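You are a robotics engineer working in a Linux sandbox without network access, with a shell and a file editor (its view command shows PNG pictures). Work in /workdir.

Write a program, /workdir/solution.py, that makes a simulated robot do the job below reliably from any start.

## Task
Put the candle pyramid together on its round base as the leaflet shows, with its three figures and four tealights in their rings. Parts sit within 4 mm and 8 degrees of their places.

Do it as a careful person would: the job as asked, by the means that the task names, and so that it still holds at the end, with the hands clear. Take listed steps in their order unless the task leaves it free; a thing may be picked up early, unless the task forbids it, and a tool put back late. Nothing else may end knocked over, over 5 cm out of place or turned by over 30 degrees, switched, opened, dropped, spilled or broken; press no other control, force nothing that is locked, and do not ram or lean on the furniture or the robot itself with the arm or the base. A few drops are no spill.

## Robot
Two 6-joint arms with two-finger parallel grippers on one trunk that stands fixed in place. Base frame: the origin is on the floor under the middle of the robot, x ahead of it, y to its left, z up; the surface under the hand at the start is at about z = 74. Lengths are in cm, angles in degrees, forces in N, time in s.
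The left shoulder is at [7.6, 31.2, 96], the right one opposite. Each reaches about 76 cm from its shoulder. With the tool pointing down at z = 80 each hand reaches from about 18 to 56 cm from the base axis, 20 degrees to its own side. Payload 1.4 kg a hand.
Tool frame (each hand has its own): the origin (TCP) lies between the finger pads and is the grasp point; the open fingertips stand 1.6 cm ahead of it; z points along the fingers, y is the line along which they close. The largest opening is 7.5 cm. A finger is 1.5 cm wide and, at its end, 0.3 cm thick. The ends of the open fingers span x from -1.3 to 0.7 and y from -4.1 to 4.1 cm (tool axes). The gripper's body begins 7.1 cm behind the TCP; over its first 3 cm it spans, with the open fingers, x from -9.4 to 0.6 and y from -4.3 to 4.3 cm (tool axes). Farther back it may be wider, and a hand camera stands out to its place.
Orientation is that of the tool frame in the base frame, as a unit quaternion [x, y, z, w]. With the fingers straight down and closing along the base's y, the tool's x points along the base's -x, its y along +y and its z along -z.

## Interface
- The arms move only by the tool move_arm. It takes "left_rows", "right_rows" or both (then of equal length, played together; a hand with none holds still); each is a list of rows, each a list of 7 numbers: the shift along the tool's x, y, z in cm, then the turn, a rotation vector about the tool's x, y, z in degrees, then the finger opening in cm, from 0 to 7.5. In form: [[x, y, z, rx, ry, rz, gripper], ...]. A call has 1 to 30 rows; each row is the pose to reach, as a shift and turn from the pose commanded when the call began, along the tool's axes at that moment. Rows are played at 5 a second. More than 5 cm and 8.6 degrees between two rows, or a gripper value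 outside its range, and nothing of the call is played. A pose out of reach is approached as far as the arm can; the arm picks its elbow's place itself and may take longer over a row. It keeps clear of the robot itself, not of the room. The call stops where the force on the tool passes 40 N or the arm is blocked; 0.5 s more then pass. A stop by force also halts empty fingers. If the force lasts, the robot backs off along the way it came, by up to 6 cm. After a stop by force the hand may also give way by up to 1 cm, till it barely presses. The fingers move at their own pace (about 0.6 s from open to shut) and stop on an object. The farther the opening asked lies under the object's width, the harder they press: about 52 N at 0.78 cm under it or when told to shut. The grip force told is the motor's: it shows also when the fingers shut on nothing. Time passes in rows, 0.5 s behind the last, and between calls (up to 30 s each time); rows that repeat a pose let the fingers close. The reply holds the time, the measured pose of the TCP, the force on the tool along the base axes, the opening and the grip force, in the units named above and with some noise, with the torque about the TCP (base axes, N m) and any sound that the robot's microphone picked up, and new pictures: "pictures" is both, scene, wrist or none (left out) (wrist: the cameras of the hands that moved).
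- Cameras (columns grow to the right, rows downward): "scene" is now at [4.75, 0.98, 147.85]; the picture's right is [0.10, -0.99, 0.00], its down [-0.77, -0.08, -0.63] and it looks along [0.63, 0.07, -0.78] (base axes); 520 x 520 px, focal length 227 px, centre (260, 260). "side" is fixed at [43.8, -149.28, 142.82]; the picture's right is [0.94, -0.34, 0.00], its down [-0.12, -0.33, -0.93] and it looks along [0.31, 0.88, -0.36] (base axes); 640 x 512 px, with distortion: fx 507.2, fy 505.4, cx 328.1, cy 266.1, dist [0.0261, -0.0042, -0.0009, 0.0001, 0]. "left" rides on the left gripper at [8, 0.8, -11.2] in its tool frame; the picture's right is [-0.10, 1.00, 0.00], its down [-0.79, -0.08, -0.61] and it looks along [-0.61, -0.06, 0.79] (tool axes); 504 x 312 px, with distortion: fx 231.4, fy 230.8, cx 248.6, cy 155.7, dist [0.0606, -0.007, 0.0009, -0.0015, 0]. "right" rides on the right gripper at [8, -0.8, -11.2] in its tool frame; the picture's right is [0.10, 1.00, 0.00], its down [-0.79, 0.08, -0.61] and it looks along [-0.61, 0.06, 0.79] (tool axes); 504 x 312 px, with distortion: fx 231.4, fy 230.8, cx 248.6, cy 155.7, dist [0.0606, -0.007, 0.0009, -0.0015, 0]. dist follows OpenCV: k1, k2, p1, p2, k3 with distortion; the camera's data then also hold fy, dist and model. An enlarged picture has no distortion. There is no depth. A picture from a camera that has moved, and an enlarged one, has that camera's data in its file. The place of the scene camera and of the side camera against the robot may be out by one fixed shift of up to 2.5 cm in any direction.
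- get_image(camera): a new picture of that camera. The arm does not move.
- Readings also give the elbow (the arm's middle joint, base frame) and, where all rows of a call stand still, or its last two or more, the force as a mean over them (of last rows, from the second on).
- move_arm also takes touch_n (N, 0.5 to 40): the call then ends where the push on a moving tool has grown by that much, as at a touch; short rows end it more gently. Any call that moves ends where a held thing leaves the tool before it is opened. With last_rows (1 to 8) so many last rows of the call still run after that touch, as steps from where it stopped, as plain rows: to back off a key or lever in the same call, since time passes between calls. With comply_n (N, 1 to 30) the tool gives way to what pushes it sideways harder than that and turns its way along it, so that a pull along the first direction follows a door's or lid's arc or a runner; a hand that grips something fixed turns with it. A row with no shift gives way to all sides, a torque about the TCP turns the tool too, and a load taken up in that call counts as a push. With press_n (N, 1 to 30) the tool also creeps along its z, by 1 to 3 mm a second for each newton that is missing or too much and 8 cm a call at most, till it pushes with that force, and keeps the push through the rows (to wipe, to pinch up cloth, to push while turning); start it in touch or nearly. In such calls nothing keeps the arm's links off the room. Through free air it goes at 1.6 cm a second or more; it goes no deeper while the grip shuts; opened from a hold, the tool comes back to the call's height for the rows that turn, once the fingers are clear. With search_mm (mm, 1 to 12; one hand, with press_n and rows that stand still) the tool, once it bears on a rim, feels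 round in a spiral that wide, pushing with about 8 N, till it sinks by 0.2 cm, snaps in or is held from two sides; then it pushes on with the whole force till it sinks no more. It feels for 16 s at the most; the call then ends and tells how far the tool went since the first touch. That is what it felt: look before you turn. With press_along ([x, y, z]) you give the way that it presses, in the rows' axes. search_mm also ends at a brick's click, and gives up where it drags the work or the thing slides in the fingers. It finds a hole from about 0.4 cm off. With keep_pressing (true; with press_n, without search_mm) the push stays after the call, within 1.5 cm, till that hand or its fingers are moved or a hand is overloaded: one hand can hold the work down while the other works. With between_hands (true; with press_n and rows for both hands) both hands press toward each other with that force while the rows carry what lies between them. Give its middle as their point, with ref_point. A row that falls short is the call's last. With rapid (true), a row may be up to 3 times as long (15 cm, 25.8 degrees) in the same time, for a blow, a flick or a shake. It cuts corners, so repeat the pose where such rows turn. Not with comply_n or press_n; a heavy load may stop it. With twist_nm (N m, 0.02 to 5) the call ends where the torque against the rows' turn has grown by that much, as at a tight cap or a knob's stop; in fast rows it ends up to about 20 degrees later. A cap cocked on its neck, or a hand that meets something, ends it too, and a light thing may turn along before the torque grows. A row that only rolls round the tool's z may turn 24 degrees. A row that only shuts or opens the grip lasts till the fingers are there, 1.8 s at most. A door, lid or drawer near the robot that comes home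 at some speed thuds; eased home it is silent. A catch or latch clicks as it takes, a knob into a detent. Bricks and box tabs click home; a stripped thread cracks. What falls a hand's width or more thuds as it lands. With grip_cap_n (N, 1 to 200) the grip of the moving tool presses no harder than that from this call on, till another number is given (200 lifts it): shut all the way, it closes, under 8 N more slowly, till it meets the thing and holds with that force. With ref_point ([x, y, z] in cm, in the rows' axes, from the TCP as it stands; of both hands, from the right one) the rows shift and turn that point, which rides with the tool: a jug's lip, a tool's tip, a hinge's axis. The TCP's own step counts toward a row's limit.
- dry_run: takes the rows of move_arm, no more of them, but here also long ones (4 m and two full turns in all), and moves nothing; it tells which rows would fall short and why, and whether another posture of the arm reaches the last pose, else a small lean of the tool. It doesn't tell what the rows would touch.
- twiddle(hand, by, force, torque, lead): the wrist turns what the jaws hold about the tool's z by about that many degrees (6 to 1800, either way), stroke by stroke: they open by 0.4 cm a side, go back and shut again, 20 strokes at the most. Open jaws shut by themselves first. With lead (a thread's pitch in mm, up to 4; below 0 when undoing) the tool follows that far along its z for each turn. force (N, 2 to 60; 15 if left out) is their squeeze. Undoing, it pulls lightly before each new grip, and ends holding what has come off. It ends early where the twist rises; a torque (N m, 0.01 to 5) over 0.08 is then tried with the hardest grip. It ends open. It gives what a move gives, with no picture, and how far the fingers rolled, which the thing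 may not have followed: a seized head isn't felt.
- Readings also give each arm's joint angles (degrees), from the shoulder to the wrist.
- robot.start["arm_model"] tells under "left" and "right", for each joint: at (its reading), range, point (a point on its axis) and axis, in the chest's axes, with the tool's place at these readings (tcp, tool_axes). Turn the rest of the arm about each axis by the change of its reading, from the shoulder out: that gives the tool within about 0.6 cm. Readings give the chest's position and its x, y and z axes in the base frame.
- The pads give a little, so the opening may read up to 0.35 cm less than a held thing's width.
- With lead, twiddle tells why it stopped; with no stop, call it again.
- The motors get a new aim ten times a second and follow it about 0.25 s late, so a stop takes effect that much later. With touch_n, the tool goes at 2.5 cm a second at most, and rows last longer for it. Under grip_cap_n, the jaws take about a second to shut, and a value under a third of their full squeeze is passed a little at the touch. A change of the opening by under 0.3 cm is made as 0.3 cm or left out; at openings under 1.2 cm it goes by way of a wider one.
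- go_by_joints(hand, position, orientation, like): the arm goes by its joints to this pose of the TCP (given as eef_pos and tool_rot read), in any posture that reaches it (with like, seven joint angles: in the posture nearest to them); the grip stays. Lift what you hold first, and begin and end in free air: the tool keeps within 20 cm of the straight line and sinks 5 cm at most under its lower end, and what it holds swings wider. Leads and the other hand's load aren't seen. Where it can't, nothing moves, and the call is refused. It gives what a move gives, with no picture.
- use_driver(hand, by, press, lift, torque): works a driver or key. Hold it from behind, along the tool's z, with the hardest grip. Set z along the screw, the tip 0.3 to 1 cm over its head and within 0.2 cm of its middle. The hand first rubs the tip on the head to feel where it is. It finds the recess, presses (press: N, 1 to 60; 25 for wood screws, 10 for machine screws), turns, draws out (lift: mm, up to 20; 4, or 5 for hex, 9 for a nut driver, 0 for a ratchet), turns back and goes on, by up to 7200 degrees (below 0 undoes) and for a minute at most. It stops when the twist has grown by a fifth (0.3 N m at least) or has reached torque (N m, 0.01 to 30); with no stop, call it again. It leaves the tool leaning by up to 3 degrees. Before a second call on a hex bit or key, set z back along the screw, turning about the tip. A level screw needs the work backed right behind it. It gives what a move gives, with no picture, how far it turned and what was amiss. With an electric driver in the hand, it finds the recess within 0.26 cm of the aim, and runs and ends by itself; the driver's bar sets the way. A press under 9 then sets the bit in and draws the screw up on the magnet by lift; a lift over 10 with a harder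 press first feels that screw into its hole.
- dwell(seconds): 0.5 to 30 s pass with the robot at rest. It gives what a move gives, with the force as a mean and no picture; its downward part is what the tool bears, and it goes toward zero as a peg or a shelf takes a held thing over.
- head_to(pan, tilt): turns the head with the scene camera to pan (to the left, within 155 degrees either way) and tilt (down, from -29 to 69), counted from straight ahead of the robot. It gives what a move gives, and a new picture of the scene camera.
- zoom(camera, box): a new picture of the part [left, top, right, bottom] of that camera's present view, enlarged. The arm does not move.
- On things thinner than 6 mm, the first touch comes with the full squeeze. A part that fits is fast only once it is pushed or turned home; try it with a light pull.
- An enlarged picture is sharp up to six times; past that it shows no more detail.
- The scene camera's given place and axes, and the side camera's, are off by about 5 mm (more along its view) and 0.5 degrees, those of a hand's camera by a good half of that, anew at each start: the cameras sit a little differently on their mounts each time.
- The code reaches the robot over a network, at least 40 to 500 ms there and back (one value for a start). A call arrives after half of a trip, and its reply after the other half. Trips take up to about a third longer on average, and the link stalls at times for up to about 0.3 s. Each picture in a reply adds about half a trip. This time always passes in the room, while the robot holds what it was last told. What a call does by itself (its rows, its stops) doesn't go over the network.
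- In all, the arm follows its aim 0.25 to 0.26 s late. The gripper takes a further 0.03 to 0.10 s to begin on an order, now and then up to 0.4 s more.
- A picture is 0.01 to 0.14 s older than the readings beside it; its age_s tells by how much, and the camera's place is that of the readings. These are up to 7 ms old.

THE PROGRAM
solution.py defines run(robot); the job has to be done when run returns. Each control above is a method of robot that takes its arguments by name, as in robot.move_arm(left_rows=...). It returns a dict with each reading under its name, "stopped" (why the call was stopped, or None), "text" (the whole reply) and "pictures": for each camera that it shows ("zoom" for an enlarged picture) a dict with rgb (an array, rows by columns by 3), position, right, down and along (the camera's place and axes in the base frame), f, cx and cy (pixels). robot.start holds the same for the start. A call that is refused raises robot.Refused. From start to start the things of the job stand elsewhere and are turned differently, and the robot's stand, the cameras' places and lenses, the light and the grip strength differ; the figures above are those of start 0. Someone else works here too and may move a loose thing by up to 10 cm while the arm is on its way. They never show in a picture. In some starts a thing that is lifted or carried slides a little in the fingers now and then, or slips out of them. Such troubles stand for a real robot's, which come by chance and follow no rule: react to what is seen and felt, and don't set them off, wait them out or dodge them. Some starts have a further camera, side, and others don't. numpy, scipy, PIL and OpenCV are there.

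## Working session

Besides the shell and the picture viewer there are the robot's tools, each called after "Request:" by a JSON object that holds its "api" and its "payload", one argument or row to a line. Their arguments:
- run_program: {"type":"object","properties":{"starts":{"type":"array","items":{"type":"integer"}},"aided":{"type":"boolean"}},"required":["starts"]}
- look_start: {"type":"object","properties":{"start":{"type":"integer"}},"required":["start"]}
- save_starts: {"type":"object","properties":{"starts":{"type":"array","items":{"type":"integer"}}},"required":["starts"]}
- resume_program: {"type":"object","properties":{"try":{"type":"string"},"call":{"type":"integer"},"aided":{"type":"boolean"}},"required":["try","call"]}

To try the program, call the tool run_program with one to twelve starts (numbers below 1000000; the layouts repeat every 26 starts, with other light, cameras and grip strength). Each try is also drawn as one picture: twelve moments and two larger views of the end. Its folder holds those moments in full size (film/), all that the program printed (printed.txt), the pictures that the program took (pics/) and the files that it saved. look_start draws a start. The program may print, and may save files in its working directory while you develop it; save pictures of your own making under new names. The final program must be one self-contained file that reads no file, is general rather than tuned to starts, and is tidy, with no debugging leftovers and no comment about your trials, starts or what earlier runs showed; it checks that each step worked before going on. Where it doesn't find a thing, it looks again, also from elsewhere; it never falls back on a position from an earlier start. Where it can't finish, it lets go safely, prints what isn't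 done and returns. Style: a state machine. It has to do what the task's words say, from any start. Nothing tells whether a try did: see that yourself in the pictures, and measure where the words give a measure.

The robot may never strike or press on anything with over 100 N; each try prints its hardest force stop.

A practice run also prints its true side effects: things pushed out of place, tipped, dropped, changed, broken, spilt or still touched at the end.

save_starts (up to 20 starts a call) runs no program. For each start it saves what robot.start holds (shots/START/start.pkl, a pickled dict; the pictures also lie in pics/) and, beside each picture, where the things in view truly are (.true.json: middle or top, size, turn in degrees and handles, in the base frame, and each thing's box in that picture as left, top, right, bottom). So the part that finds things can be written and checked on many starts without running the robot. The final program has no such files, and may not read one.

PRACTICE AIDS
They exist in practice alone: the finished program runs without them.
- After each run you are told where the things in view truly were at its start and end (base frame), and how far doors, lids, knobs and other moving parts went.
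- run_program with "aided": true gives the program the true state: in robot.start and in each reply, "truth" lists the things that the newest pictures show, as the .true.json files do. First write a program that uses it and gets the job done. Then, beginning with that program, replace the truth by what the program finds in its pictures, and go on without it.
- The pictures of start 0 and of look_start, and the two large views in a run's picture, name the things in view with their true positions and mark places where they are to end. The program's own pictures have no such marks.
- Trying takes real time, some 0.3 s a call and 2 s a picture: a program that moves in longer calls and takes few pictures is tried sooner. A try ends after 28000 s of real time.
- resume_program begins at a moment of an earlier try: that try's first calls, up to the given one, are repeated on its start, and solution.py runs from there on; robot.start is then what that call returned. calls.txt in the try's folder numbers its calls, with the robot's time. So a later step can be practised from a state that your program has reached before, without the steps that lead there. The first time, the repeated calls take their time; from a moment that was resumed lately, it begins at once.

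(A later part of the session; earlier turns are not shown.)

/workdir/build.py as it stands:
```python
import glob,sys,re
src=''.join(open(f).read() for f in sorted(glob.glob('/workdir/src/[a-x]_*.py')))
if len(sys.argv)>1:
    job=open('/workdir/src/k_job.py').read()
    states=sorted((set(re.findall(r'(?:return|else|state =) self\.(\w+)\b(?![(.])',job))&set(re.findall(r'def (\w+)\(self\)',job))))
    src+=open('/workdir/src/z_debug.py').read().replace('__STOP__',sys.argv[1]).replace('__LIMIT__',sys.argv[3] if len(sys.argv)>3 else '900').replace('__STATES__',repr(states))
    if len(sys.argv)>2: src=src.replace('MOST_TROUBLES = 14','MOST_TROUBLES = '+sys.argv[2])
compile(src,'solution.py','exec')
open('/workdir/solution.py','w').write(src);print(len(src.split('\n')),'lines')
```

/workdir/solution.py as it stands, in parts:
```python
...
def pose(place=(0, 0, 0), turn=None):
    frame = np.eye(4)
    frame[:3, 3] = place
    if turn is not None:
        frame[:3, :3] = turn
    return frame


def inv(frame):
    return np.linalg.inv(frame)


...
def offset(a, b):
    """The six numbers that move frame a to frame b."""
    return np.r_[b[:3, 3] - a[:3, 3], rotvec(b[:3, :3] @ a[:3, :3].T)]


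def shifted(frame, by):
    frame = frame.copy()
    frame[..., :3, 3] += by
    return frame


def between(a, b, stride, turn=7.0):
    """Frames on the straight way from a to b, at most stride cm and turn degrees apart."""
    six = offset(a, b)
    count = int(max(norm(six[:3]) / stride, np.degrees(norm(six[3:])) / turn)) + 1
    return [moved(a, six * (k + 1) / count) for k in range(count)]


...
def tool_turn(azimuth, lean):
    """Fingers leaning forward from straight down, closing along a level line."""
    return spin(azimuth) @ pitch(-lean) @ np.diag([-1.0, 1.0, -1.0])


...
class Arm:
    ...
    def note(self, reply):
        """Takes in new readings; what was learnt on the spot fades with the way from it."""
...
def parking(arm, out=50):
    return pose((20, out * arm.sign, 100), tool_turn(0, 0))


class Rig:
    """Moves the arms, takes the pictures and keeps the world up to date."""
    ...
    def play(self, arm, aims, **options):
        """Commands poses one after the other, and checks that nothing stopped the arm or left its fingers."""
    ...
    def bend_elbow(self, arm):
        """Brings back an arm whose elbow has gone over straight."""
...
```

```bash
cd /workdir && cat src/z_debug.py; cat src/e_kinds.py
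```

```text
# ================================================================ DEBUG
import time as _time, pickle as _pickle, traceback as _tb, os as _os
np.set_printoptions(precision=2, suppress=True, linewidth=200)
_N = [0, 0]
_TRUTH = {}
_NAMES = {'tealight': 'tealight', 'spindle': 'spindle', 'turntable': 'turntable', 'fir': 'fir', 'snowman': 'snowman',
          'pillar': 'pyramid pillar', 'cross beam': 'beam', 'fan wheel': 'wooden fan'}
STOP_AFTER = __STOP__


class _Robot:
    def __init__(self, robot):
        self.r, self.start, self.Refused = robot, robot.start, robot.Refused
        self.truth = self.last = None

    def __getattr__(self, name):
        def call(**kw):
            _N[0] += 1
            reply = getattr(self.r, name)(**kw)
            _N[1] += len(reply.get('pictures', {}))
            for t in reply.get('truth', ()):
                _TRUTH.setdefault(t['name'], [])
            if 'truth' in reply and reply.get('pictures'):
                self.truth = reply['truth']
            self.last = reply if 'clock' in reply else getattr(self, 'last', None)
            if reply.get('stopped'):
                print('   STOPPED', reply['text'][:300])
            for line in reply.get('text', '').split('\n'):
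                if 'sound' in line.lower() or 'short' in line.lower():
                    print('   TEXT', line[:200])
            return reply
        return call


def _name(w, t):
    return t.kind.name[:4] if isinstance(t, Part) else 'base' if t is w.base else 'brd'


def _draw(view, sights):
    im = np.ascontiguousarray(np.clip(view.rgb, 0, 255).astype(np.uint8)[..., ::-1])
    for s in sights:
        if s.view is view and len(s.edges):
            s.support()
            for p, b in zip(s.pixels, s.borne):
                x, y = np.rint(p).astype(int)
                if 0 <= x < im.shape[1] and 0 <= y < im.shape[0]:
                    im[y, x] = (255, 255, 0) if b > .5 else (255, 0, 255)
    return im


_measure = Rig.measure
def _measure_d(self, views, *a, **k):
    w = self.world
    before = {t: t.local for t in w.things()}
    tools = {arm: arm.tool.frame for arm in self.arms}
    try:
        _pickle.dump(_freeze(self, views), open('m%04d.pkl' % _N[0], 'wb'))
    except Exception as e:
        print('nofreeze', e)
    out = _measure(self, views, *a, **k)
    s = '    [%d] look ' % _N[0]
    for arm in self.arms:
        if any(v.camera is arm.camera for v in views):
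            d = offset(tools[arm], arm.tool.frame)
            s += '%s %.2f/%.1f ' % (arm.side[0].upper(), norm(d[:3]), np.degrees(norm(d[3:])))
    s += ' '.join('%s %.2f(%.2f)' % (_name(w, t).upper(), v, norm(t.local[:3, 3] - before[t][:3, 3])) if t in a else '%s %.0f' % (_name(w, t)[:2], 100 * v) for t, v in out.items())
    print(s)
    sights = [Sight(v, t, w.things() + self.hands(), 400) for v in views for t in out]
    cv2.imwrite('m%04d.jpg' % _N[0], np.hstack([cv2.resize(_draw(v, sights), (504, 312)) for v in views]), [1, 92])
    return out
Rig.measure = _measure_d


def _freeze(rig, views):
    w = rig.world
    bodies = w.grounds + w.parts + [a.tool for a in rig.arms]
    idx = lambda b: bodies.index(b) if b in bodies else None
    return dict(things=[(t.local, idx(t.parent), t.doubt, getattr(t, 'found', True), w.seats.index(t.seat) if getattr(t, 'seat', None) in w.seats else None) for t in w.grounds + w.parts],
                arms=[dict(error=a.error.copy(), covariance=a.covariance.copy(), read=a.read, aim=a.aim, gap=a.gap, opening=a.opening, lag=a.lag, width=a.width,
                           tool=a.tool.local, camera=a.camera.local, load=idx(a.load)) for a in rig.arms],
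                head=w.head.frame,
                views=[dict(arm=[v.camera is a.camera for a in rig.arms].index(True), rgb=cv2.imencode('.png', np.clip(v.rgb + .5, 0, 255).astype(np.uint8))[1], focal=v.focal, centre=v.centre, dist=v.dist) for v in views])


_settle = Rig.settle
def _settle_d(self, arm, goal, points, play, *a, **k):
    n, local = _N[0], apply(inv(arm.tool.frame), points)
    _settle(self, arm, goal, points, play, *a, **k)
    print('    [%d] settle x%d miss %s lag %s' % (_N[0], _N[0] - n, (apply(arm.tool.frame, local) - apply(goal, local))[0], arm.lag * [1, 1, 1, 57, 57, 57]))
Rig.settle = _settle_d

_watch = Job.watch
def _watch_d(self, *a, **k):
    try:
        return _watch(self, *a, **k)
    finally:
        d = offset(pose(self.seat.place, swing(UP, self.seat.frame[:3, 2]) @ self.turn), self.part.frame)
        s = '        part-seat %s tilt %s' % (d[:3], np.degrees(d[3:]).round(1))
        T = getattr(self.rig.robot, 'truth', None)
        if T:
            b = [t for t in T if 'base' in t['name']]
            c = [t for t in T if _NAMES[self.part.kind.name] in t['name']]
            if b and c:
                mine = self.part.middle - self.world.base.middle
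                t = min(c, key=lambda t: norm(np.array(t['centre']) - b[0]['centre'] - mine))
                s += ' | seen-true %s true tilt %s' % (mine - (np.array(t['centre']) - b[0]['centre']), t['tilt'])
        print(s)
Job.watch = _watch_d

_wiggle = Rig.wiggle
def _wiggle_d(self, *a, **k):
    print('    [%d] wiggle at height %.2f' % (_N[0], _JOB[0].height()), _JOB[0].part.place - _JOB[0].seat.place)
    _wiggle(self, *a, **k)
    print('       -> %.2f' % _JOB[0].height())
Rig.wiggle = _wiggle_d
_JOB = []


def _wrap(name):
    f = getattr(Job, name)
    def g(self):
        extra = ''
        if name == 'approach':
            T = self.hold.frame
            h = heading(np.cross(T[:3, 1], UP))
            extra = '%s at %s tilt %.0f %s hold %.0f/%.0f %s' % (self.part.kind.name, self.part.place, angle(self.part.axis), self.arm.side, h, np.degrees(np.arctan2(T[:3, 2] @ spin(h)[:, 0], -T[2, 2])), '' if self.stopover is None else 'STOPOVER')
        if name == 'carry':
            extra = 'gap %.2f' % self.arm.gap
        if name == 'choose' and len(self.world.open_seats()) <= 13 - STOP_AFTER and STOP_AFTER < 13:
            return None
        print('[%d] %.0fs cpu %.0f %s %s' % (_N[0], _time.time() - _T0[0], _time.process_time(), name.upper(), extra), flush=True)
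        out = f(self)
        if name == 'survey':
            print('    base', self.world.base.place, ' '.join('%s%s' % (p.kind.name[:4], '*' if p.seat else '?' if not p.found else '(%.0f,%.0f,t%.0f)' % (*p.place[:2], angle(p.axis))) for p in self.world.parts))
        return out
    setattr(Job, name, g)
for _s in __STATES__:
    _wrap(_s)
_T0 = [0]


def run(robot):
    _T0[0] = _time.time()
    import faulthandler, signal
    faulthandler.dump_traceback_later(__LIMIT__ + 60, exit=True)
    def _late(*a):
        raise RuntimeError('watchdog')
    try:
        signal.signal(signal.SIGALRM, _late)
        signal.alarm(__LIMIT__)
    except ValueError:
        print('no alarm')
    job = Job(_Robot(robot))
    _JOB.append(job)
    try:
        job.run()
    except Exception:
        print(_tb.format_exc()[-1500:])
        crashed = True
    signal.alarm(0)
    print(' ' * 1200)
    print('END calls %d pictures %d time %.0f cpu %.0f troubles %d open %d' % (*_N, _time.time() - _T0[0], _time.process_time(), job.troubles, len(job.world.open_seats())))


# ---------------------------------------------------------------- the kit

BASE_TOP, SOCKET_TOP, FOOT = 1.8, 3.0, 1.1
RINGS = [(-5.8, 5.8), (5.8, 5.8), (5.8, -5.8), (-5.8, -5.8)]
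SOCKETS = [(0, -7.6), (0, 7.6)]
HOLDERS = [(5.5, -8), (-0.5, -8), (-6.5, -8)]
PLATE_TOP = 0.69
NESTS = [(spin(turn) @ [3.5, 0, 0])[:2] for turn in (60, 180, 300)]


def base_shape():
    low, high = BASE_TOP, SOCKET_TOP
    shape = Shape().turned([(0, 0), (11, 0), (11, low - 0.45), (10.87, low - 0.13), (10.55, low), (0, low)], grain=0.5, sharp=0.1)
    for at in RINGS:
        shape.turned([(1.96, low), (2.275, low), (2.275, low + 0.6), (2.055, low + 0.6), (1.96, low + 0.5), (1.96, low)], BRASS, at)
    for at, radius, cue in [((0, 0), 1.295, BRASS)] + [(at, 1.195, RED) for at in SOCKETS]:
        shape.turned([(0, low), (radius, low), (radius, high), (0.54, high), (0.425, high - 0.12), (0.425, low + 0.1),
                      (0, low + 0.1)], cue, at)
    return shape


def board_shape(holders):
    shape = Shape(0.25).hull(block((-14.25, -10.5, 0), (14.25, 10.5, 1)), WOOD, 0.6, lambda a, b: a[2] + b[2] > 1.5)
    felt = [(13.65, 9.9, 1), (13.65, -9.9, 1), (-13.65, -9.9, 1), (-13.65, 9.9, 1)]
    for start, end in zip(felt, felt[1:] + felt[:1]):
        shape.line(start, end, UP, UP, FELT, WOOD, 0.35)
    for at in HOLDERS if holders else ():
        shape.turned([(0, 1), (1.2, 1), (1.2, 2.2), (0.45, 2.2), (0.45, 1), (0, 1)], WOOD, at)
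    for y in (-4.5, 4.5) if holders else ():
        shape.hull(block((10.0, y - 0.4, 1), (13.6, y + 0.4, 1.8)), WOOD, drawn=lambda a, b: a[0] + b[0] < 21)
    return shape


def tealight_shape():
    return Shape().turned([(0, 0), (1.9, 0), (1.9, 1.65), (1.84, 1.65, RED), (0, 1.65)])


def spindle_shape():
    return Shape().turned([(0, 0), (0.3, 0), (0.395, 0.1), (0.395, FOOT, BRASS), (1.2, FOOT, BRASS), (1.2, 1.65, BRASS),
                           (0.395, 1.65), (0.395, 13.01), (0.2, 13.3), (0, 13.3)])


def turntable_shape():
    low = PLATE_TOP
    shape = Shape().turned([(0.445, 0, WHITE), (5.2, 0, WHITE), (5.2, low, WHITE), (0.89, low), (0.89, 3.4), (0.445, 3.4),
                            (0.445, 0)], WOOD)
    for at in NESTS:
        shape.turned([(1.07, low), (1.36, low), (1.36, low + 0.47), (1.07, low + 0.47), (1.07, low)], WOOD, at)
    return shape


def fir_shape():
    return Shape().turned([(0, 0, WOOD), (1, 0, WOOD), (1, 1.53), (1.035, 1.53), (0.555, 2.73), (0.835, 2.73), (0.375, 3.85),
                           (0.595, 3.85), (0.02, 5.2), (0, 5.2)], GREEN)


def snowman_shape():
    def ball(radius, height, turns):
        return [(radius * np.cos(a), height + radius * np.sin(a), WHITE) for a in np.radians(turns)]

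    return Shape().turned([(0, 0, WOOD), (1, 0, WOOD), (1, 1.53, WOOD), *ball(0.99, 2.4, range(-55, 50, 20)),
                           (0.735, 3.13, RED), (0.735, 3.33, RED), *ball(0.72, 3.77, range(-30, 40, 20)), (0.52, 4.28),
                           (0.71, 4.28), (0.71, 4.4), (0.44, 4.4), (0.44, 5.2), (0, 5.2)], DARK)


def pillar_shape():
    return Shape().turned([(0, 0), (0.3, 0), (0.395, 0.1), (0.395, FOOT), (0.895, FOOT), (0.895, 1.7), (0.68, 2), (0.8, 2.55),
                           (0.8, 7.15), (0.68, 7.7), (0.895, 8), (0.895, 8.6), (0.395, 8.6), (0.395, 9.6), (0.29, 9.7),
                           (0, 9.7)], WOOD)


def beam_shape():
    shape = Shape().hull(block((-1.2, -9, 0), (1.2, 9, 0.9)), RED)
    for at in SOCKETS + [(0, 0)]:
        shape.turned([(0.49, 0.901), (0.48, 0.901), (0.48, -0.001), (0.49, -0.001)], PLAIN, at)
    return shape


def fan_shape():
    shape = Shape().turned([(0, 0), (1.29, 0), (1.29, 2.6), (0.885, 3), (0.885, 4.8), (0.5, 5.3), (0, 5.3)], RED)
    blade = [(x, side * y, z) for x, y in ((1.1, 0.28), (7.7, 1.555)) for side in (-1, 1) for z in (-0.1, 0.1)]
    for turn in range(0, 360, 45):
        shape.hull(apply(pose((0, 0, 1.72), spin(turn) @ rot([np.radians(28), 0, 0])), blade), WOOD, 0.4)
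    return shape


def grips(leans, width, tip, best=30):
    """Holds on a round part, as tool pose, width and cost; tip gives the fingertips' way ahead and height."""
    holds = []
    for lean in leans:
        turn = tool_turn(0, lean)
        ahead, height = tip(np.sin(np.radians(lean)), np.cos(np.radians(lean)))
        holds.append((pose(np.array([ahead, 0, height]) - 1.6 * turn[:, 2], turn), width, min(((lean - best) / 25) ** 2, 3)))
    return holds


def low_grips(leans, width, floor, best=30):
    """Holds whose fingertips end just above a height."""
    return grips(leans, width, lambda sin, cos: (0.2 + 0.3 * sin, floor + 0.6 * abs(sin)), best)


def shaft_grips(heights, width):
    """Holds on a shaft: deep ones where it stands, shallow ones for where it lies."""
    return [hold for height in heights for leans, depth in (((25, 35, 45, 55), 1.3), ((66, 75, 90), 0.25 * width))
            for hold in grips(leans, width, lambda sin, cos: (depth * sin, height - 1.3 * cos), 33)]


def both_ways(holds):
    """Adds the holds that take a lying part from above with the hand turned round."""
    return holds + [(tool @ pose(turn=spin(180)), width, cost) for tool, width, cost in holds if angle(-tool[:3, 2]) > 80]


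def beam_grips():
    """Holds across the beam from its left end, flat or, where the reach is short, rolled onto two edges."""
    holds = []
    for along in (3.0, 6.2):
        for lean in (0, 10):
            for roll, depth, cost in ((0, 0.25, 0), (20, 0.45, 1.8), (24, 0.35, 7)):
                turn = pitch(-roll) @ tool_turn(-90, lean)
                tool = pose(np.array([0, along, 0.45]) - (1.6 - depth) * turn[:, 2], turn)
                holds.append((tool, 2.4 * turn[0, 1] + 0.9 * turn[2, 1], cost))
    return holds


class Kind:
    """A sort of part.

    fold is how often it repeats in a turn, 0 if it is round; lies is its tilt when it lies; from a tilt of
    rocks it stands up by itself. The fingers open by margin beyond it, and are aimed dip under their hold.
    """

    def __init__(self, name, shape, holds, fold=0, squeeze=35, lies=None, rocks=0, margin=1.2, dip=0.0):
        self.name, self.shape, self.holds, self.fold, self.lies = name, shape, both_ways(holds), fold, lies
        self.squeeze, self.rocks, self.margin, self.dip = squeeze, rocks, margin, dip
        self.azimuths = np.array([pose(turn=spin(turn)) for turn in np.arange(0, 360, 180 if fold == 2 else 7.5)])

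    def tipped(self, hold):
        """A hold that is too level for a flat top, as it is with the part set down on the edge of its foot."""
        tool, foot = hold[0], self.shape.skin[self.shape.skin[:, 2] < 0.01, 0].max()
        tilt = np.radians(np.clip(angle(-tool[:3, 2]) - 48, 0, self.rocks))
        return pose(foot * np.sin(tilt) * UP, rot(tilt * unit(np.cross(UP, tool[:3, 2])))) @ tool, *hold[1:]

    def turns(self, lying):
        """The ways in which such a part may rest on a flat top."""
        if lying:
            return [spin(turn) @ pitch(self.lies) for turn in range(0, 360, 20)] if self.lies else []
        return [spin(turn) for turn in np.arange(0, 360 / self.fold, 15)] if self.fold else [np.eye(3)]


FIGURE_GRIPS = low_grips((25, 32, 39, 45, 50, 56, 64, 70, 98), 2.0, 0.78, 36)
TEALIGHT = Kind("tealight", tealight_shape(), low_grips((10, 20, 30, 38, 45), 3.8, 0.92, 22), squeeze=18, lies=90)
SPINDLE = Kind("spindle", spindle_shape(), shaft_grips((8.5,), 0.8), lies=94)
TURNTABLE = Kind("turntable", turntable_shape(), low_grips((40, 45, 50), 1.78, 1.4, 42), fold=3)
FIR = Kind("fir", fir_shape(), FIGURE_GRIPS, lies=101, rocks=19)
SNOWMAN = Kind("snowman", snowman_shape(), FIGURE_GRIPS, lies=96, rocks=17)
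PILLAR = Kind("pillar", pillar_shape(), shaft_grips((5.2, 6.4), 1.6), lies=90)
BEAM = Kind("cross beam", beam_shape(), beam_grips(), fold=2, margin=0.8, dip=0.25)
FAN = Kind("fan wheel", fan_shape(), low_grips((20, 30, 38, 45, 52), 1.77, 3.1), fold=8)

STEADY = spread((0.15, 0.15, 0.01), (0.02, 0.02, 0.4))
STANDING = spread((0.3, 0.3, 0.02), (0.2, 0.2, 3))
SOCKETED = spread((0.05, 0.05, 0.02), (1, 1, 3))
SPINNING = spread((0.05, 0.05, 0.02), (0.6, 0.6, 5))
RELEASED = spread((0.15, 0.15, 0.15), (4, 4, 4))
LOOSE = spread((0.3, 0.3, 0.3), (6, 6, 6))


class Thing(Body):
    def __init__(self, shape, local=np.eye(4), parent=None):
        super().__init__(local, parent)
        self.shape, self.doubt = shape, STEADY

    @property
    def middle(self):
        return apply(self.frame, self.shape.middle)

    @property
    def axis(self):
        return self.frame[:3, 2]

    def distance(self, points, within=3.0):
        """How far points lie from the thing, up to a limit."""
        gaps = np.full(points.shape[:-1], within, np.float32)
        near = np.sum((points - self.middle.astype(points.dtype)) ** 2, -1) < (self.shape.radius + within) ** 2
        near &= points[..., 2] < apply(self.frame, self.shape.skin)[:, 2].max() + within
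        gaps[near] = np.minimum(self.shape.distance(apply(inv(self.frame), points[near]).astype(np.float32)), within)
        return gaps


class Part(Thing):
    def __init__(self, kind):
        super().__init__(kind.shape)
        self.kind, self.found, self.seat = kind, False, None
        self.failures = Counter()

    def put(self, frame, parent, doubt, seat=None):
        self.parent, self.doubt, self.seat, self.found = parent, doubt, seat, True
        self.frame = frame


class Seat(Body):
    """A part's place in the pyramid; at each of its gates, by height, the part has to be lined up to go on."""

    def __init__(self, kind, carrier, place, gates, play=0.1, mouths=((0, 0),), ring=False, press=0.3):
        super().__init__(pose(place), carrier)
        self.kind, self.gates, self.play, self.ring, self.press = kind, gates, play, ring, press
        self.mouths = np.pad(np.array(mouths, float), ((0, 0), (0, 1)))

    def sunk(self, fingertips):
        """The height from which a part may be let go; fingertips that are low on it come to rest on a ring."""
        gate = self.gates[-1]
        return np.clip(gate - fingertips + 0.12, gate - 0.22, gate - 0.05) if self.ring else 0.35

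    def miss(self, part):
        """How far a part is from sitting here: sideways and upward in cm, and its tilt in degrees."""
        frame = inv(self.frame) @ part.frame
        mouths = apply(frame, self.mouths)
        return cdist(mouths[:, :2], self.mouths[:, :2]).min(1).max(), np.abs(mouths[:, 2]).max(), angle(frame[:3, 2])
```

```bash
cd /workdir && python build.py && cat >> solution.py <<'EOF'


def run(robot):
    rig=Rig(robot);arm=rig.arms[1]
    rig.play(arm,between(arm.aim,pose((45,-10,100),tool_turn(70,45)),3));print(arm.angles)
    for n in range(2):
        try:
            goal=shifted(arm.aim,(5,3,4));rig.play(arm,between(arm.aim,goal,2));print('guard',arm.angles,offset(goal,arm.read)[:3])
        except Trouble as t:print(t)
    for n in range(3):
        w=inv(arm.aim)@shifted(arm.aim,(2,1,1));r=robot.move_arm(right_rows=[[*(w[:3,3]*s),0,0,0,7.5] for s in(.5,1)]);arm.note(r);arm.aim=arm.read;print('raw',arm.angles,r['text'][-150:])
    try:
        rig.play(arm,between(arm.aim,shifted(arm.aim,(-6,-3,-2)),2))
    except Trouble as t:print(t)
    print(arm.angles)
    try:
        rig.bend_elbow(arm);print('bent',arm.angles,offset(arm.aim,arm.read))
    except robot.Refused as t:print('refused',t)
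    try:
        rig.play(arm,between(arm.aim,parking(arm),3));print(arm.angles,offset(arm.aim,arm.read))
    except Trouble as t:print(t)
EOF
```

```text
1795 lines
```

Request:
{"api": "run_program", "payload": {
  "starts": [54],
  "aided": true
}}

```text
start 54: the program ran to its end; ended at 15 s after 9 calls; force stops 0; side effects: none; picture: runs/017_start54/film.png
truly, at the start (base frame, cm): round pyramid base middle [51.5, 12.0, 75.5], turned -90.0 degrees; pyramid spindle middle [60.0, 29.0, 81.7], turned -90.0 degrees; turned pyramid pillar middle [54.0, 29.0, 79.9], turned -90.0 degrees; turned pyramid pillar middle [48.0, 29.0, 79.9], turned -90.0 degrees; red cross beam middle [66.3, 37.0, 76.2], turned -90.0 degrees; white pyramid turntable middle [55.7, 41.5, 76.7], turned -90.0 degrees; turned snowman figure middle [50.4, 33.1, 77.6], turned -1.0 degrees; turned fir figure middle [47.0, 49.3, 76.6], turned 2.0 degrees; turned fir figure middle [47.6, 43.1, 77.6], turned 98.0 degrees; wooden fan wheel middle [59.7, -14.5, 77.6], turned -90.0 degrees; red pyramid tealight middle [43.0, -5.8, 75.8], turned -90.0 degrees; red pyramid tealight middle [43.0, -13.0, 75.8], turned -90.0 degrees; red pyramid tealight middle [38.7, -20.5, 75.4], turned 32.0 degrees; red pyramid tealight middle [50.0, -5.8, 75.8], turned -90.0 degrees; pillar board middle [54.5, 37.0, 75.2], turned -90.0 degrees; advent wreath base middle [48.5, 53.0, 56.8], turned -90.0 degrees
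truly, at the end (base frame, cm): round pyramid base middle [51.5, 12.0, 75.5], turned -90.0 degrees; pyramid spindle middle [60.0, 29.0, 81.7], turned -90.0 degrees; turned pyramid pillar middle [54.0, 29.0, 79.9], turned -90.0 degrees; turned pyramid pillar middle [48.0, 29.0, 79.9], turned -90.0 degrees; red cross beam middle [66.3, 37.0, 76.2], turned -90.0 degrees; white pyramid turntable middle [55.7, 41.5, 76.7], turned -90.0 degrees; turned snowman figure middle [50.4, 33.1, 77.6], turned -1.0 degrees; turned fir figure middle [47.0, 49.3, 76.6], turned 2.0 degrees; turned fir figure middle [47.6, 43.1, 77.6], turned 98.0 degrees; wooden fan wheel middle [59.7, -14.5, 77.6], turned -90.0 degrees; red pyramid tealight middle [43.0, -5.8, 75.8], turned -90.0 degrees; red pyramid tealight middle [43.0, -13.0, 75.8], turned -90.0 degrees; red pyramid tealight middle [38.7, -20.5, 75.4], turned 32.0 degrees; red pyramid tealight middle [50.0, -5.8, 75.8], turned -90.0 degrees; pillar board middle [54.5, 37.0, 75.2], turned -90.0 degrees; advent wreath base middle [48.5, 53.0, 56.8], turned -90.0 degrees
[17.8, 14.5, 0.0, 89.3, 44.8, 56.3, -42.2]
guard [19.6, 29.1, 0.0, 60.5, 57.7, 56.6, -41.0] [-0.25 -0.23  0.21]
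guard [21.2, 45.1, 0.0, 24.4, 78.2, 57.5, -39.4] [-3.91 -1.48 -0.31]
raw [21.2, 47.9, 0.0, 17.5, 80.7, 57.6, -39.0] ool's z of: [0.0, 0.0]
chest position: [-0.01, 0.0, 96.0]
chest axes: [[1.0, 0.0, 0.0], [0.0, 1.0, 0.0], [0.0, 0.0, 1.0]]
head pan, tilt: [11.7, 59.6]
raw [21.2, 47.8, 0.0, 17.5, 80.7, 57.6, -39.1] ool's z of: [0.0, 0.0]
chest position: [-0.01, 0.0, 96.0]
chest axes: [[1.0, 0.0, 0.0], [0.0, 1.0, 0.0], [0.0, 0.0, 1.0]]
head pan, tilt: [11.7, 59.6]
raw [21.2, 47.8, 0.0, 17.5, 80.7, 57.6, -39.1] ool's z of: [0.0, 0.0]
chest position: [-0.01, 0.0, 96.0]
chest axes: [[1.0, 0.0, 0.0], [0.0, 1.0, 0.0], [0.0, 0.0, 1.0]]
head pan, tilt: [11.7, 59.6]
[20.5, 18.6, 0.0, 70.7, 58.0, 57.6, -39.5]
bent [19.9, 13.6, 0.0, 68.9, 63.7, 57.4, -40.0] [ 0.32533712  0.10175927  0.71        0.00989703 -0.02385802 -0.00290654]
[-47.5, -0.2, 0.0, 100.7, 79.7, 89.9, -47.3] [-1.30000000e-01  1.10000000e-01 -1.90000000e-01  3.99998933e-03
  9.67664070e-17 -3.99998933e-03]
```

```bash
cd /workdir && python build.py 13 8 2000
```

```text
1959 lines
```

Request:
{"api": "run_program", "payload": {
  "starts": [80,87,64,63]
}}

```text
start 80: the program ran to its end; ended at 968 s after 536 calls; force stops 0; side effects: none; picture: runs/018_start80/film.png
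truly, at the start (base frame, cm): round pyramid base middle [51.5, 12.0, 75.5], turned -90.0 degrees; pyramid spindle middle [60.0, 29.0, 81.7], turned -90.0 degrees; turned pyramid pillar middle [54.0, 29.0, 79.9], turned -90.0 degrees; turned pyramid pillar middle [48.0, 29.0, 79.9], turned -90.0 degrees; red cross beam middle [66.3, 37.0, 76.2], turned -90.0 degrees; white pyramid turntable middle [55.7, 41.5, 76.7], turned -90.0 degrees; turned snowman figure middle [50.4, 33.1, 77.6], turned -1.0 degrees; turned fir figure middle [47.0, 49.3, 76.6], turned 2.0 degrees; turned fir figure middle [47.6, 43.1, 77.6], turned 98.0 degrees; wooden fan wheel middle [59.7, -14.5, 77.6], turned -90.0 degrees; red pyramid tealight middle [43.0, -5.8, 75.8], turned -90.0 degrees; red pyramid tealight middle [43.0, -13.0, 75.8], turned -90.0 degrees; red pyramid tealight middle [38.7, -20.5, 75.4], turned 32.0 degrees; red pyramid tealight middle [50.0, -5.8, 75.8], turned -90.0 degrees; fan wheel board middle [54.5, -13.0, 75.2], turned -90.0 degrees; pillar board middle [54.5, 37.0, 75.2], turned -90.0 degrees
truly, at the end (base frame, cm): round pyramid base middle [51.5, 12.0, 75.5], turned -90.0 degrees; pyramid spindle middle [51.5, 12.0, 82.5], turned -112.0 degrees; turned pyramid pillar middle [51.5, 19.6, 80.7], turned -106.0 degrees; turned pyramid pillar middle [51.5, 4.4, 80.7], turned -113.0 degrees; red cross beam middle [51.5, 12.0, 84.9], turned -90.0 degrees; white pyramid turntable middle [51.5, 12.0, 79.3], turned -95.0 degrees; turned snowman figure middle [48.0, 12.3, 80.9], turned 76.0 degrees; turned fir figure middle [53.5, 14.9, 80.9], turned 170.0 degrees; turned fir figure middle [53.0, 8.9, 80.9], turned 67.0 degrees; wooden fan wheel middle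 [51.4, 12.0, 90.0], turned -46.0 degrees; red pyramid tealight middle [57.3, 17.8, 76.6], turned -60.0 degrees; red pyramid tealight middle [45.7, 17.8, 76.6], turned -52.0 degrees; red pyramid tealight middle [45.8, 6.2, 76.6], turned 63.0 degrees; red pyramid tealight middle [57.4, 6.2, 76.6], turned -83.0 degrees
seat [-0.35 -0.4   4.11] tilt [-0.8 -0.4 -0.7]
[509] 1403s cpu 139 POST_WATCHER 
    [511] look L 0.08/0.4 ba 74 br 85 sp 81 pi 88 cr 90 FAN  0.88(0.30) te 88 sn 74 fi 70
[511] 1415s cpu 141 LINE_UP 
    [514] settle x3 miss [-0.06 -0.06 -0.14] lag [-0.01 -0.1  -0.46 -0.44  0.65  0.27]
    [516] look L 0.09/0.2 R 0.10/0.3 br 92 br 92 SPIN 0.84(0.01) pi 79 cr 85 FAN  0.75(0.13) sn 79
        part-seat [-0.15 -0.06  2.06] tilt [ 0.1 -0.3  0.1]
    [519] settle x3 miss [ 0.02  0.04 -0.05] lag [-0.08 -0.15 -0.05 -0.3   0.26  0.17]
    [521] look L 0.04/0.0 R 0.04/0.1 br 83 br 89 SPIN 0.85(0.00) pi 78 cr 85 FAN  0.75(0.04) sn 76
        part-seat [0.05 0.02 2.11] tilt [ 0.1 -0.3 -0.4]
[521] 1440s cpu 142 LOWER 
    [525] look L 0.01/0.1 R 0.03/0.1 br 90 br 88 SPIN 0.90(0.01) tu 83 pi 84 cr 82 FAN  0.75(0.02) sn 81 fi 51
        part-seat [-0.    0.07 -0.03] tilt [ 1.2 -1.   0.2]
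[525] 1448s cpu 142 RELEASE 
    [529] look L 0.01/0.0 R 0.03/0.1 br 84 br 89 SPIN 0.92(0.01) pi 90 cr 79 FAN  0.81(0.11) sn 82
        part-seat [-0.1   0.02 -0.04] tilt [-0.2 -0.4 -0.1]
[529] 1455s cpu 143 CHOOSE 
[529] 1455s cpu 143 SURVEY 
    base [53.53 11.83 74.02] spin* turn* pill* pill* cros* fan * teal* teal* teal* teal* snow* fir* fir*
                                                                                                                                                                                                                                                                                                                                                                                                                                                                                                                                                                                                                                                                                                                                                                                                                                                                                                                                                                                                                                                                                                                                                                                                                                                
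END calls 536 pictures 181 time 1473 cpu 144 troubles 0 open 0

start 87: the program ran to its end; ended at 885 s after 455 calls; force stops 0; side effects: none; picture: runs/018_start87/film.png
truly, at the start (base frame, cm): round pyramid base middle [53.7, 7.6, 75.5], turned -90.0 degrees; pyramid spindle middle [60.0, 24.0, 81.7], turned -90.0 degrees; turned pyramid pillar middle [54.0, 24.0, 79.9], turned -90.0 degrees; turned pyramid pillar middle [48.0, 24.0, 79.9], turned -90.0 degrees; red cross beam middle [66.3, 32.0, 76.2], turned -90.0 degrees; white pyramid turntable middle [55.7, 36.5, 76.7], turned -90.0 degrees; turned snowman figure middle [43.6, 29.9, 77.6], turned -75.0 degrees; turned fir figure middle [49.4, 46.1, 76.6], turned 118.0 degrees; turned fir figure middle [44.4, 25.4, 77.6], turned 25.0 degrees; wooden fan wheel middle [59.7, -19.5, 77.6], turned -90.0 degrees; red pyramid tealight middle [43.0, -10.8, 75.8], turned -90.0 degrees; red pyramid tealight middle [43.0, -18.0, 75.8], turned -90.0 degrees; red pyramid tealight middle [42.0, -32.2, 74.8], turned -22.0 degrees; red pyramid tealight middle [50.0, -10.8, 75.8], turned -90.0 degrees; fan wheel board middle [54.5, -18.0, 75.2], turned -90.0 degrees; pillar board middle [54.5, 32.0, 75.2], turned -90.0 degrees
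truly, at the end (base frame, cm): round pyramid base middle [53.7, 7.6, 75.5], turned -90.0 degrees; pyramid spindle middle [53.7, 7.6, 82.5], turned -106.0 degrees; turned pyramid pillar middle [53.7, 0.0, 80.7], turned -105.0 degrees; turned pyramid pillar middle [53.8, 15.2, 80.7], turned -98.0 degrees; red cross beam middle [53.8, 7.6, 85.0], turned -90.0 degrees; white pyramid turntable middle [53.7, 7.6, 79.3], turned -104.0 degrees; turned snowman figure middle [50.3, 8.5, 80.9], turned -91.0 degrees; turned fir figure middle [56.2, 10.1, 80.9], turned 8.0 degrees; turned fir figure middle [54.7, 4.3, 80.9], turned 55.0 degrees; wooden fan wheel middle [53.7, 7.6, 90.0], turned -51.0 degrees; red pyramid tealight middle [59.6, 13.4, 76.6], turned -61.0 degrees; red pyramid tealight middle [47.9, 13.5, 76.6], turned -68.0 degrees; red pyramid tealight middle [47.9, 1.9, 76.6], turned 51.0 degrees; red pyramid tealight middle [59.5, 1.8, 76.6], turned -75.0 degrees
4 FAN  0.82(0.13) te 58
    [427] settle x2 miss [-0.05 -0.04 -0.01] lag [ 0.13 -0.02  0.25  0.   -0.15  0.26]
[429] 1229s cpu 119 CARRY gap 1.69
    [431] look R 0.16/0.3 br 73 sp 81 pi 62 cr 46 FAN  0.76(0.15)
        part-seat [-0.32 -0.29  4.3 ] tilt [ 0.6  0.6 -1.6]
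[432] 1241s cpu 120 POST_WATCHER 
    [434] look L 0.05/0.2 ba 72 br 88 sp 55 pi 81 cr 85 FAN  0.78(0.07) te 81 sn 66 fi 75
[434] 1251s cpu 121 LINE_UP 
    [438] settle x4 miss [-0.07 -0.03 -0.05] lag [-0.11 -0.1  -0.26 -0.32  0.43  0.32]
    [440] look L 0.07/0.3 R 0.08/0.3 br 79 br 87 SPIN 0.82(0.02) pi 79 cr 88 FAN  0.77(0.08) sn 77 fi 74
        part-seat [-0.11  0.02  2.16] tilt [ 0.6 -0.9  0.8]
[440] 1267s cpu 121 LOWER 
    [444] look L 0.03/0.1 R 0.05/0.2 br 82 br 88 SPIN 0.76(0.01) tu 84 pi 80 cr 87 FAN  0.76(0.07) te 51 sn 78 fi 74
        part-seat [-0.03  0.03  0.09] tilt [-0.2 -0.4 -0.2]
[444] 1276s cpu 122 RELEASE 
    [448] look L 0.02/0.0 R 0.07/0.2 br 83 br 89 SPIN 0.82(0.03) pi 83 cr 86 FAN  0.82(0.13) sn 80 fi 78
        part-seat [-0.08  0.09 -0.05] tilt [-0.3 -0.5 -0.3]
[448] 1283s cpu 122 CHOOSE 
[448] 1283s cpu 122 SURVEY 
    base [55.64  7.93 74.03] spin* turn* pill* pill* cros* fan * teal* teal* teal* teal* snow* fir* fir*
                                                                                                                                                                                                                                                                                                                                                                                                                                                                                                                                                                                                                                                                                                                                                                                                                                                                                                                                                                                                                                                                                                                                                                                                                                                
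END calls 455 pictures 167 time 1308 cpu 124 troubles 1 open 0

start 64: the program ran to its end; ended at 815 s after 458 calls; force stops 0; side effects: none; picture: runs/018_start64/film.png
truly, at the start (base frame, cm): round pyramid base middle [53.1, -2.0, 75.5], turned -86.0 degrees; pyramid spindle middle [60.0, 14.0, 81.7], turned -90.0 degrees; turned pyramid pillar middle [54.0, 14.0, 79.9], turned -90.0 degrees; turned pyramid pillar middle [48.0, 14.0, 79.9], turned -90.0 degrees; red cross beam middle [66.3, 22.0, 76.2], turned -90.0 degrees; white pyramid turntable middle [55.7, 26.5, 76.7], turned -90.0 degrees; turned snowman figure middle [44.2, 16.4, 77.6], turned 79.0 degrees; turned fir figure middle [44.5, 38.1, 74.8], turned 164.0 degrees; turned fir figure middle [50.2, 18.5, 77.6], turned 78.0 degrees; wooden fan wheel middle [62.6, -27.5, 77.6], turned -104.0 degrees; red pyramid tealight middle [43.0, -20.8, 75.8], turned -90.0 degrees; red pyramid tealight middle [43.0, -28.0, 75.8], turned -90.0 degrees; red pyramid tealight middle [43.3, -40.9, 74.8], turned -124.0 degrees; red pyramid tealight middle [50.0, -20.8, 75.8], turned -90.0 degrees; fan wheel board middle [54.5, -28.0, 75.2], turned -90.0 degrees; pillar board middle [54.5, 22.0, 75.2], turned -90.0 degrees
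truly, at the end (base frame, cm): round pyramid base middle [53.1, -2.0, 75.5], turned -86.0 degrees; pyramid spindle middle [53.1, -1.9, 82.5], turned -109.0 degrees; turned pyramid pillar middle [52.6, 5.6, 80.7], turned -101.0 degrees; turned pyramid pillar middle [53.6, -9.5, 80.7], turned -108.0 degrees; red cross beam middle [53.2, -1.9, 84.9], turned -86.0 degrees; white pyramid turntable middle [53.1, -1.9, 79.3], turned -83.0 degrees; turned snowman figure middle [49.7, -2.4, 80.9], turned 109.0 degrees; turned fir figure middle [54.5, 1.3, 80.9], turned 120.0 degrees; turned fir figure middle [55.3, -4.7, 80.9], turned 150.0 degrees; wooden fan wheel middle [53.2, -1.9, 90.0], turned -85.0 degrees; red pyramid tealight middle [58.5, 4.3, 76.6], turned -56.0 degrees; red pyramid tealight middle [46.9, 3.5, 76.6], turned -48.0 degrees; red pyramid tealight middle [47.8, -8.1, 76.6], turned -23.0 degrees; red pyramid tealight middle [59.3, -7.3, 76.6], turned -78.0 degrees
.9  1.2 -0.5]
[433] 1172s cpu 141 POST_WATCHER 
    [435] look L 0.22/0.4 br 82 sp 63 pi 85 cr 85 FAN  0.86(0.06) te 89 te 94 sn 68 fi 32
[435] 1183s cpu 141 LINE_UP 
    [438] settle x3 miss [-0.06 -0.04  0.06] lag [-0.04 -0.08 -0.46 -0.2   0.7   0.26]
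    [440] look L 0.07/0.3 R 0.06/0.1 br 88 br 87 SPIN 0.88(0.01) tu 81 pi 80 cr 84 FAN  0.84(0.05) sn 79 fi 59
        part-seat [-0.03  0.17  2.2 ] tilt [-0.1  0.9  0.5]
    [442] settle x2 miss [ 0.03 -0.06 -0.06] lag [-0.07 -0.09 -0.63 -0.42  0.97  0.2 ]
    [444] look L 0.01/0.1 R 0.02/0.0 br 90 br 87 SPIN 0.91(0.01) tu 84 pi 80 cr 84 FAN  0.84(0.01) sn 79 fi 65
        part-seat [ 0.03 -0.11  2.09] tilt [-0.4  0.2 -0. ]
[444] 1201s cpu 142 LOWER 
    [448] look L 0.02/0.1 R 0.02/0.1 br 88 br 86 SPIN 0.85(0.02) tu 88 pi 89 pi 85 cr 84 FAN  0.83(0.01) sn 77 fi 65
        part-seat [ 0.04  0.04 -0.05] tilt [-0.2 -0.6  0.1]
[448] 1208s cpu 143 RELEASE 
    [452] look L 0.01/0.0 R 0.03/0.1 br 94 br 87 SPIN 0.93(0.02) pi 87 cr 80 FAN  0.89(0.06) sn 76
        part-seat [ 0.03  0.03 -0.04] tilt [-0.3 -0.   0.3]
[452] 1215s cpu 144 CHOOSE 
[452] 1215s cpu 144 SURVEY 
    base [51.23 -0.43 74.02] spin* turn* pill* pill* cros* fan * teal* teal* teal* teal* snow* fir* fir*
                                                                                                                                                                                                                                                                                                                                                                                                                                                                                                                                                                                                                                                                                                                                                                                                                                                                                                                                                                                                                                                                                                                                                                                                                                                
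END calls 458 pictures 173 time 1232 cpu 145 troubles 0 open 0

start 63: the program ran to its end; ended at 988 s after 535 calls; force stops 0; side effects: none; picture: runs/018_start63/film.png
truly, at the start (base frame, cm): round pyramid base middle [51.5, -3.0, 75.5], turned -90.0 degrees; pyramid spindle middle [59.7, 15.3, 81.7], turned -93.0 degrees; turned pyramid pillar middle [53.7, 15.6, 79.9], turned -93.0 degrees; turned pyramid pillar middle [47.7, 15.9, 79.9], turned -93.0 degrees; red cross beam middle [66.4, 23.1, 76.2], turned -93.0 degrees; white pyramid turntable middle [51.7, 23.8, 76.7], turned -7.0 degrees; turned snowman figure middle [43.5, 26.6, 77.6], turned -93.0 degrees; turned fir figure middle [40.6, 39.4, 76.6], turned -127.0 degrees; turned fir figure middle [43.3, 21.1, 77.6], turned -93.0 degrees; wooden fan wheel middle [59.7, -29.5, 77.6], turned -90.0 degrees; red pyramid tealight middle [43.0, -20.8, 75.8], turned -90.0 degrees; red pyramid tealight middle [43.0, -28.0, 75.8], turned -90.0 degrees; red pyramid tealight middle [47.5, -34.9, 75.8], turned 10.0 degrees; red pyramid tealight middle [50.0, -20.8, 75.8], turned -90.0 degrees; fan wheel board middle [54.5, -28.0, 75.2], turned -90.0 degrees; pillar board middle [54.6, 23.6, 75.2], turned -93.0 degrees
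truly, at the end (base frame, cm): round pyramid base middle [51.5, -3.0, 75.5], turned -90.0 degrees; pyramid spindle middle [51.5, -3.0, 82.5], turned -113.0 degrees; turned pyramid pillar middle [51.5, 4.6, 80.7], turned -108.0 degrees; turned pyramid pillar middle [51.5, -10.6, 80.7], turned -120.0 degrees; red cross beam middle [51.6, -3.0, 84.9], turned -90.0 degrees; white pyramid turntable middle [51.6, -3.0, 79.3], turned 29.0 degrees; turned snowman figure middle [48.1, -2.9, 80.9], turned -94.0 degrees; turned fir figure middle [53.4, 0.0, 80.9], turned 118.0 degrees; turned fir figure middle [53.3, -6.0, 80.9], turned -49.0 degrees; wooden fan wheel middle [51.6, -3.0, 90.0], turned -45.0 degrees; red pyramid tealight middle [45.7, 2.8, 76.6], turned -67.0 degrees; red pyramid tealight middle [57.4, -8.8, 76.6], turned -67.0 degrees; red pyramid tealight middle [57.3, 2.8, 76.6], turned 46.0 degrees; red pyramid tealight middle [45.7, -8.8, 76.6], turned -67.0 degrees
1.4]
[510] 1443s cpu 110 POST_WATCHER 
    [512] look L 0.04/0.0 ba 72 br 83 sp 80 pi 89 cr 84 FAN  0.79(0.19) te 77 sn 71 fi 61
[512] 1453s cpu 111 LINE_UP 
    [515] settle x3 miss [-0.03 -0.04 -0.2 ] lag [-0.14 -0.11 -0.27 -0.22  0.63  0.2 ]
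    [517] look L 0.03/0.1 R 0.07/0.1 br 88 br 85 SPIN 0.81(0.03) tu 87 pi 87 cr 85 FAN  0.85(0.09) sn 79 fi 58
        part-seat [-0.14  0.26  1.99] tilt [-0.7  0.6 -0. ]
    [519] settle x2 miss [-0.02 -0.04 -0.17] lag [-0.24 -0.14 -0.49 -0.27  0.65  0.39]
    [521] look L 0.04/0.0 R 0.01/0.1 br 89 br 86 SPIN 0.81(0.01) tu 91 pi 85 cr 84 FAN  0.84(0.03) sn 78 fi 64
        part-seat [-0.05 -0.12  2.01] tilt [-0.9  0.   0.2]
[521] 1477s cpu 113 LOWER 
    [525] look L 0.02/0.0 R 0.02/0.1 br 84 br 86 SPIN 0.85(0.02) tu 91 pi 83 cr 85 FAN  0.84(0.02) te 67 sn 78 fi 67
        part-seat [0.03 0.02 0.18] tilt [-0.3 -0.4  0. ]
[525] 1489s cpu 114 RELEASE 
    [529] look L 0.02/0.1 R 0.04/0.1 br 87 br 86 SPIN 0.88(0.01) tu 85 pi 86 cr 82 FAN  0.89(0.07) sn 77 fi 65
        part-seat [ 0.03  0.05 -0.04] tilt [-0.5 -0.1  0.1]
[529] 1497s cpu 114 CHOOSE 
[529] 1497s cpu 114 SURVEY 
    base [49.31 -1.22 74.03] spin* turn* pill* pill* cros* fan * teal* teal* teal* teal* snow* fir* fir*
                                                                                                                                                                                                                                                                                                                                                                                                                                                                                                                                                                                                                                                                                                                                                                                                                                                                                                                                                                                                                                                                                                                                                                                                                                                
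END calls 535 pictures 190 time 1514 cpu 116 troubles 0 open 0
```

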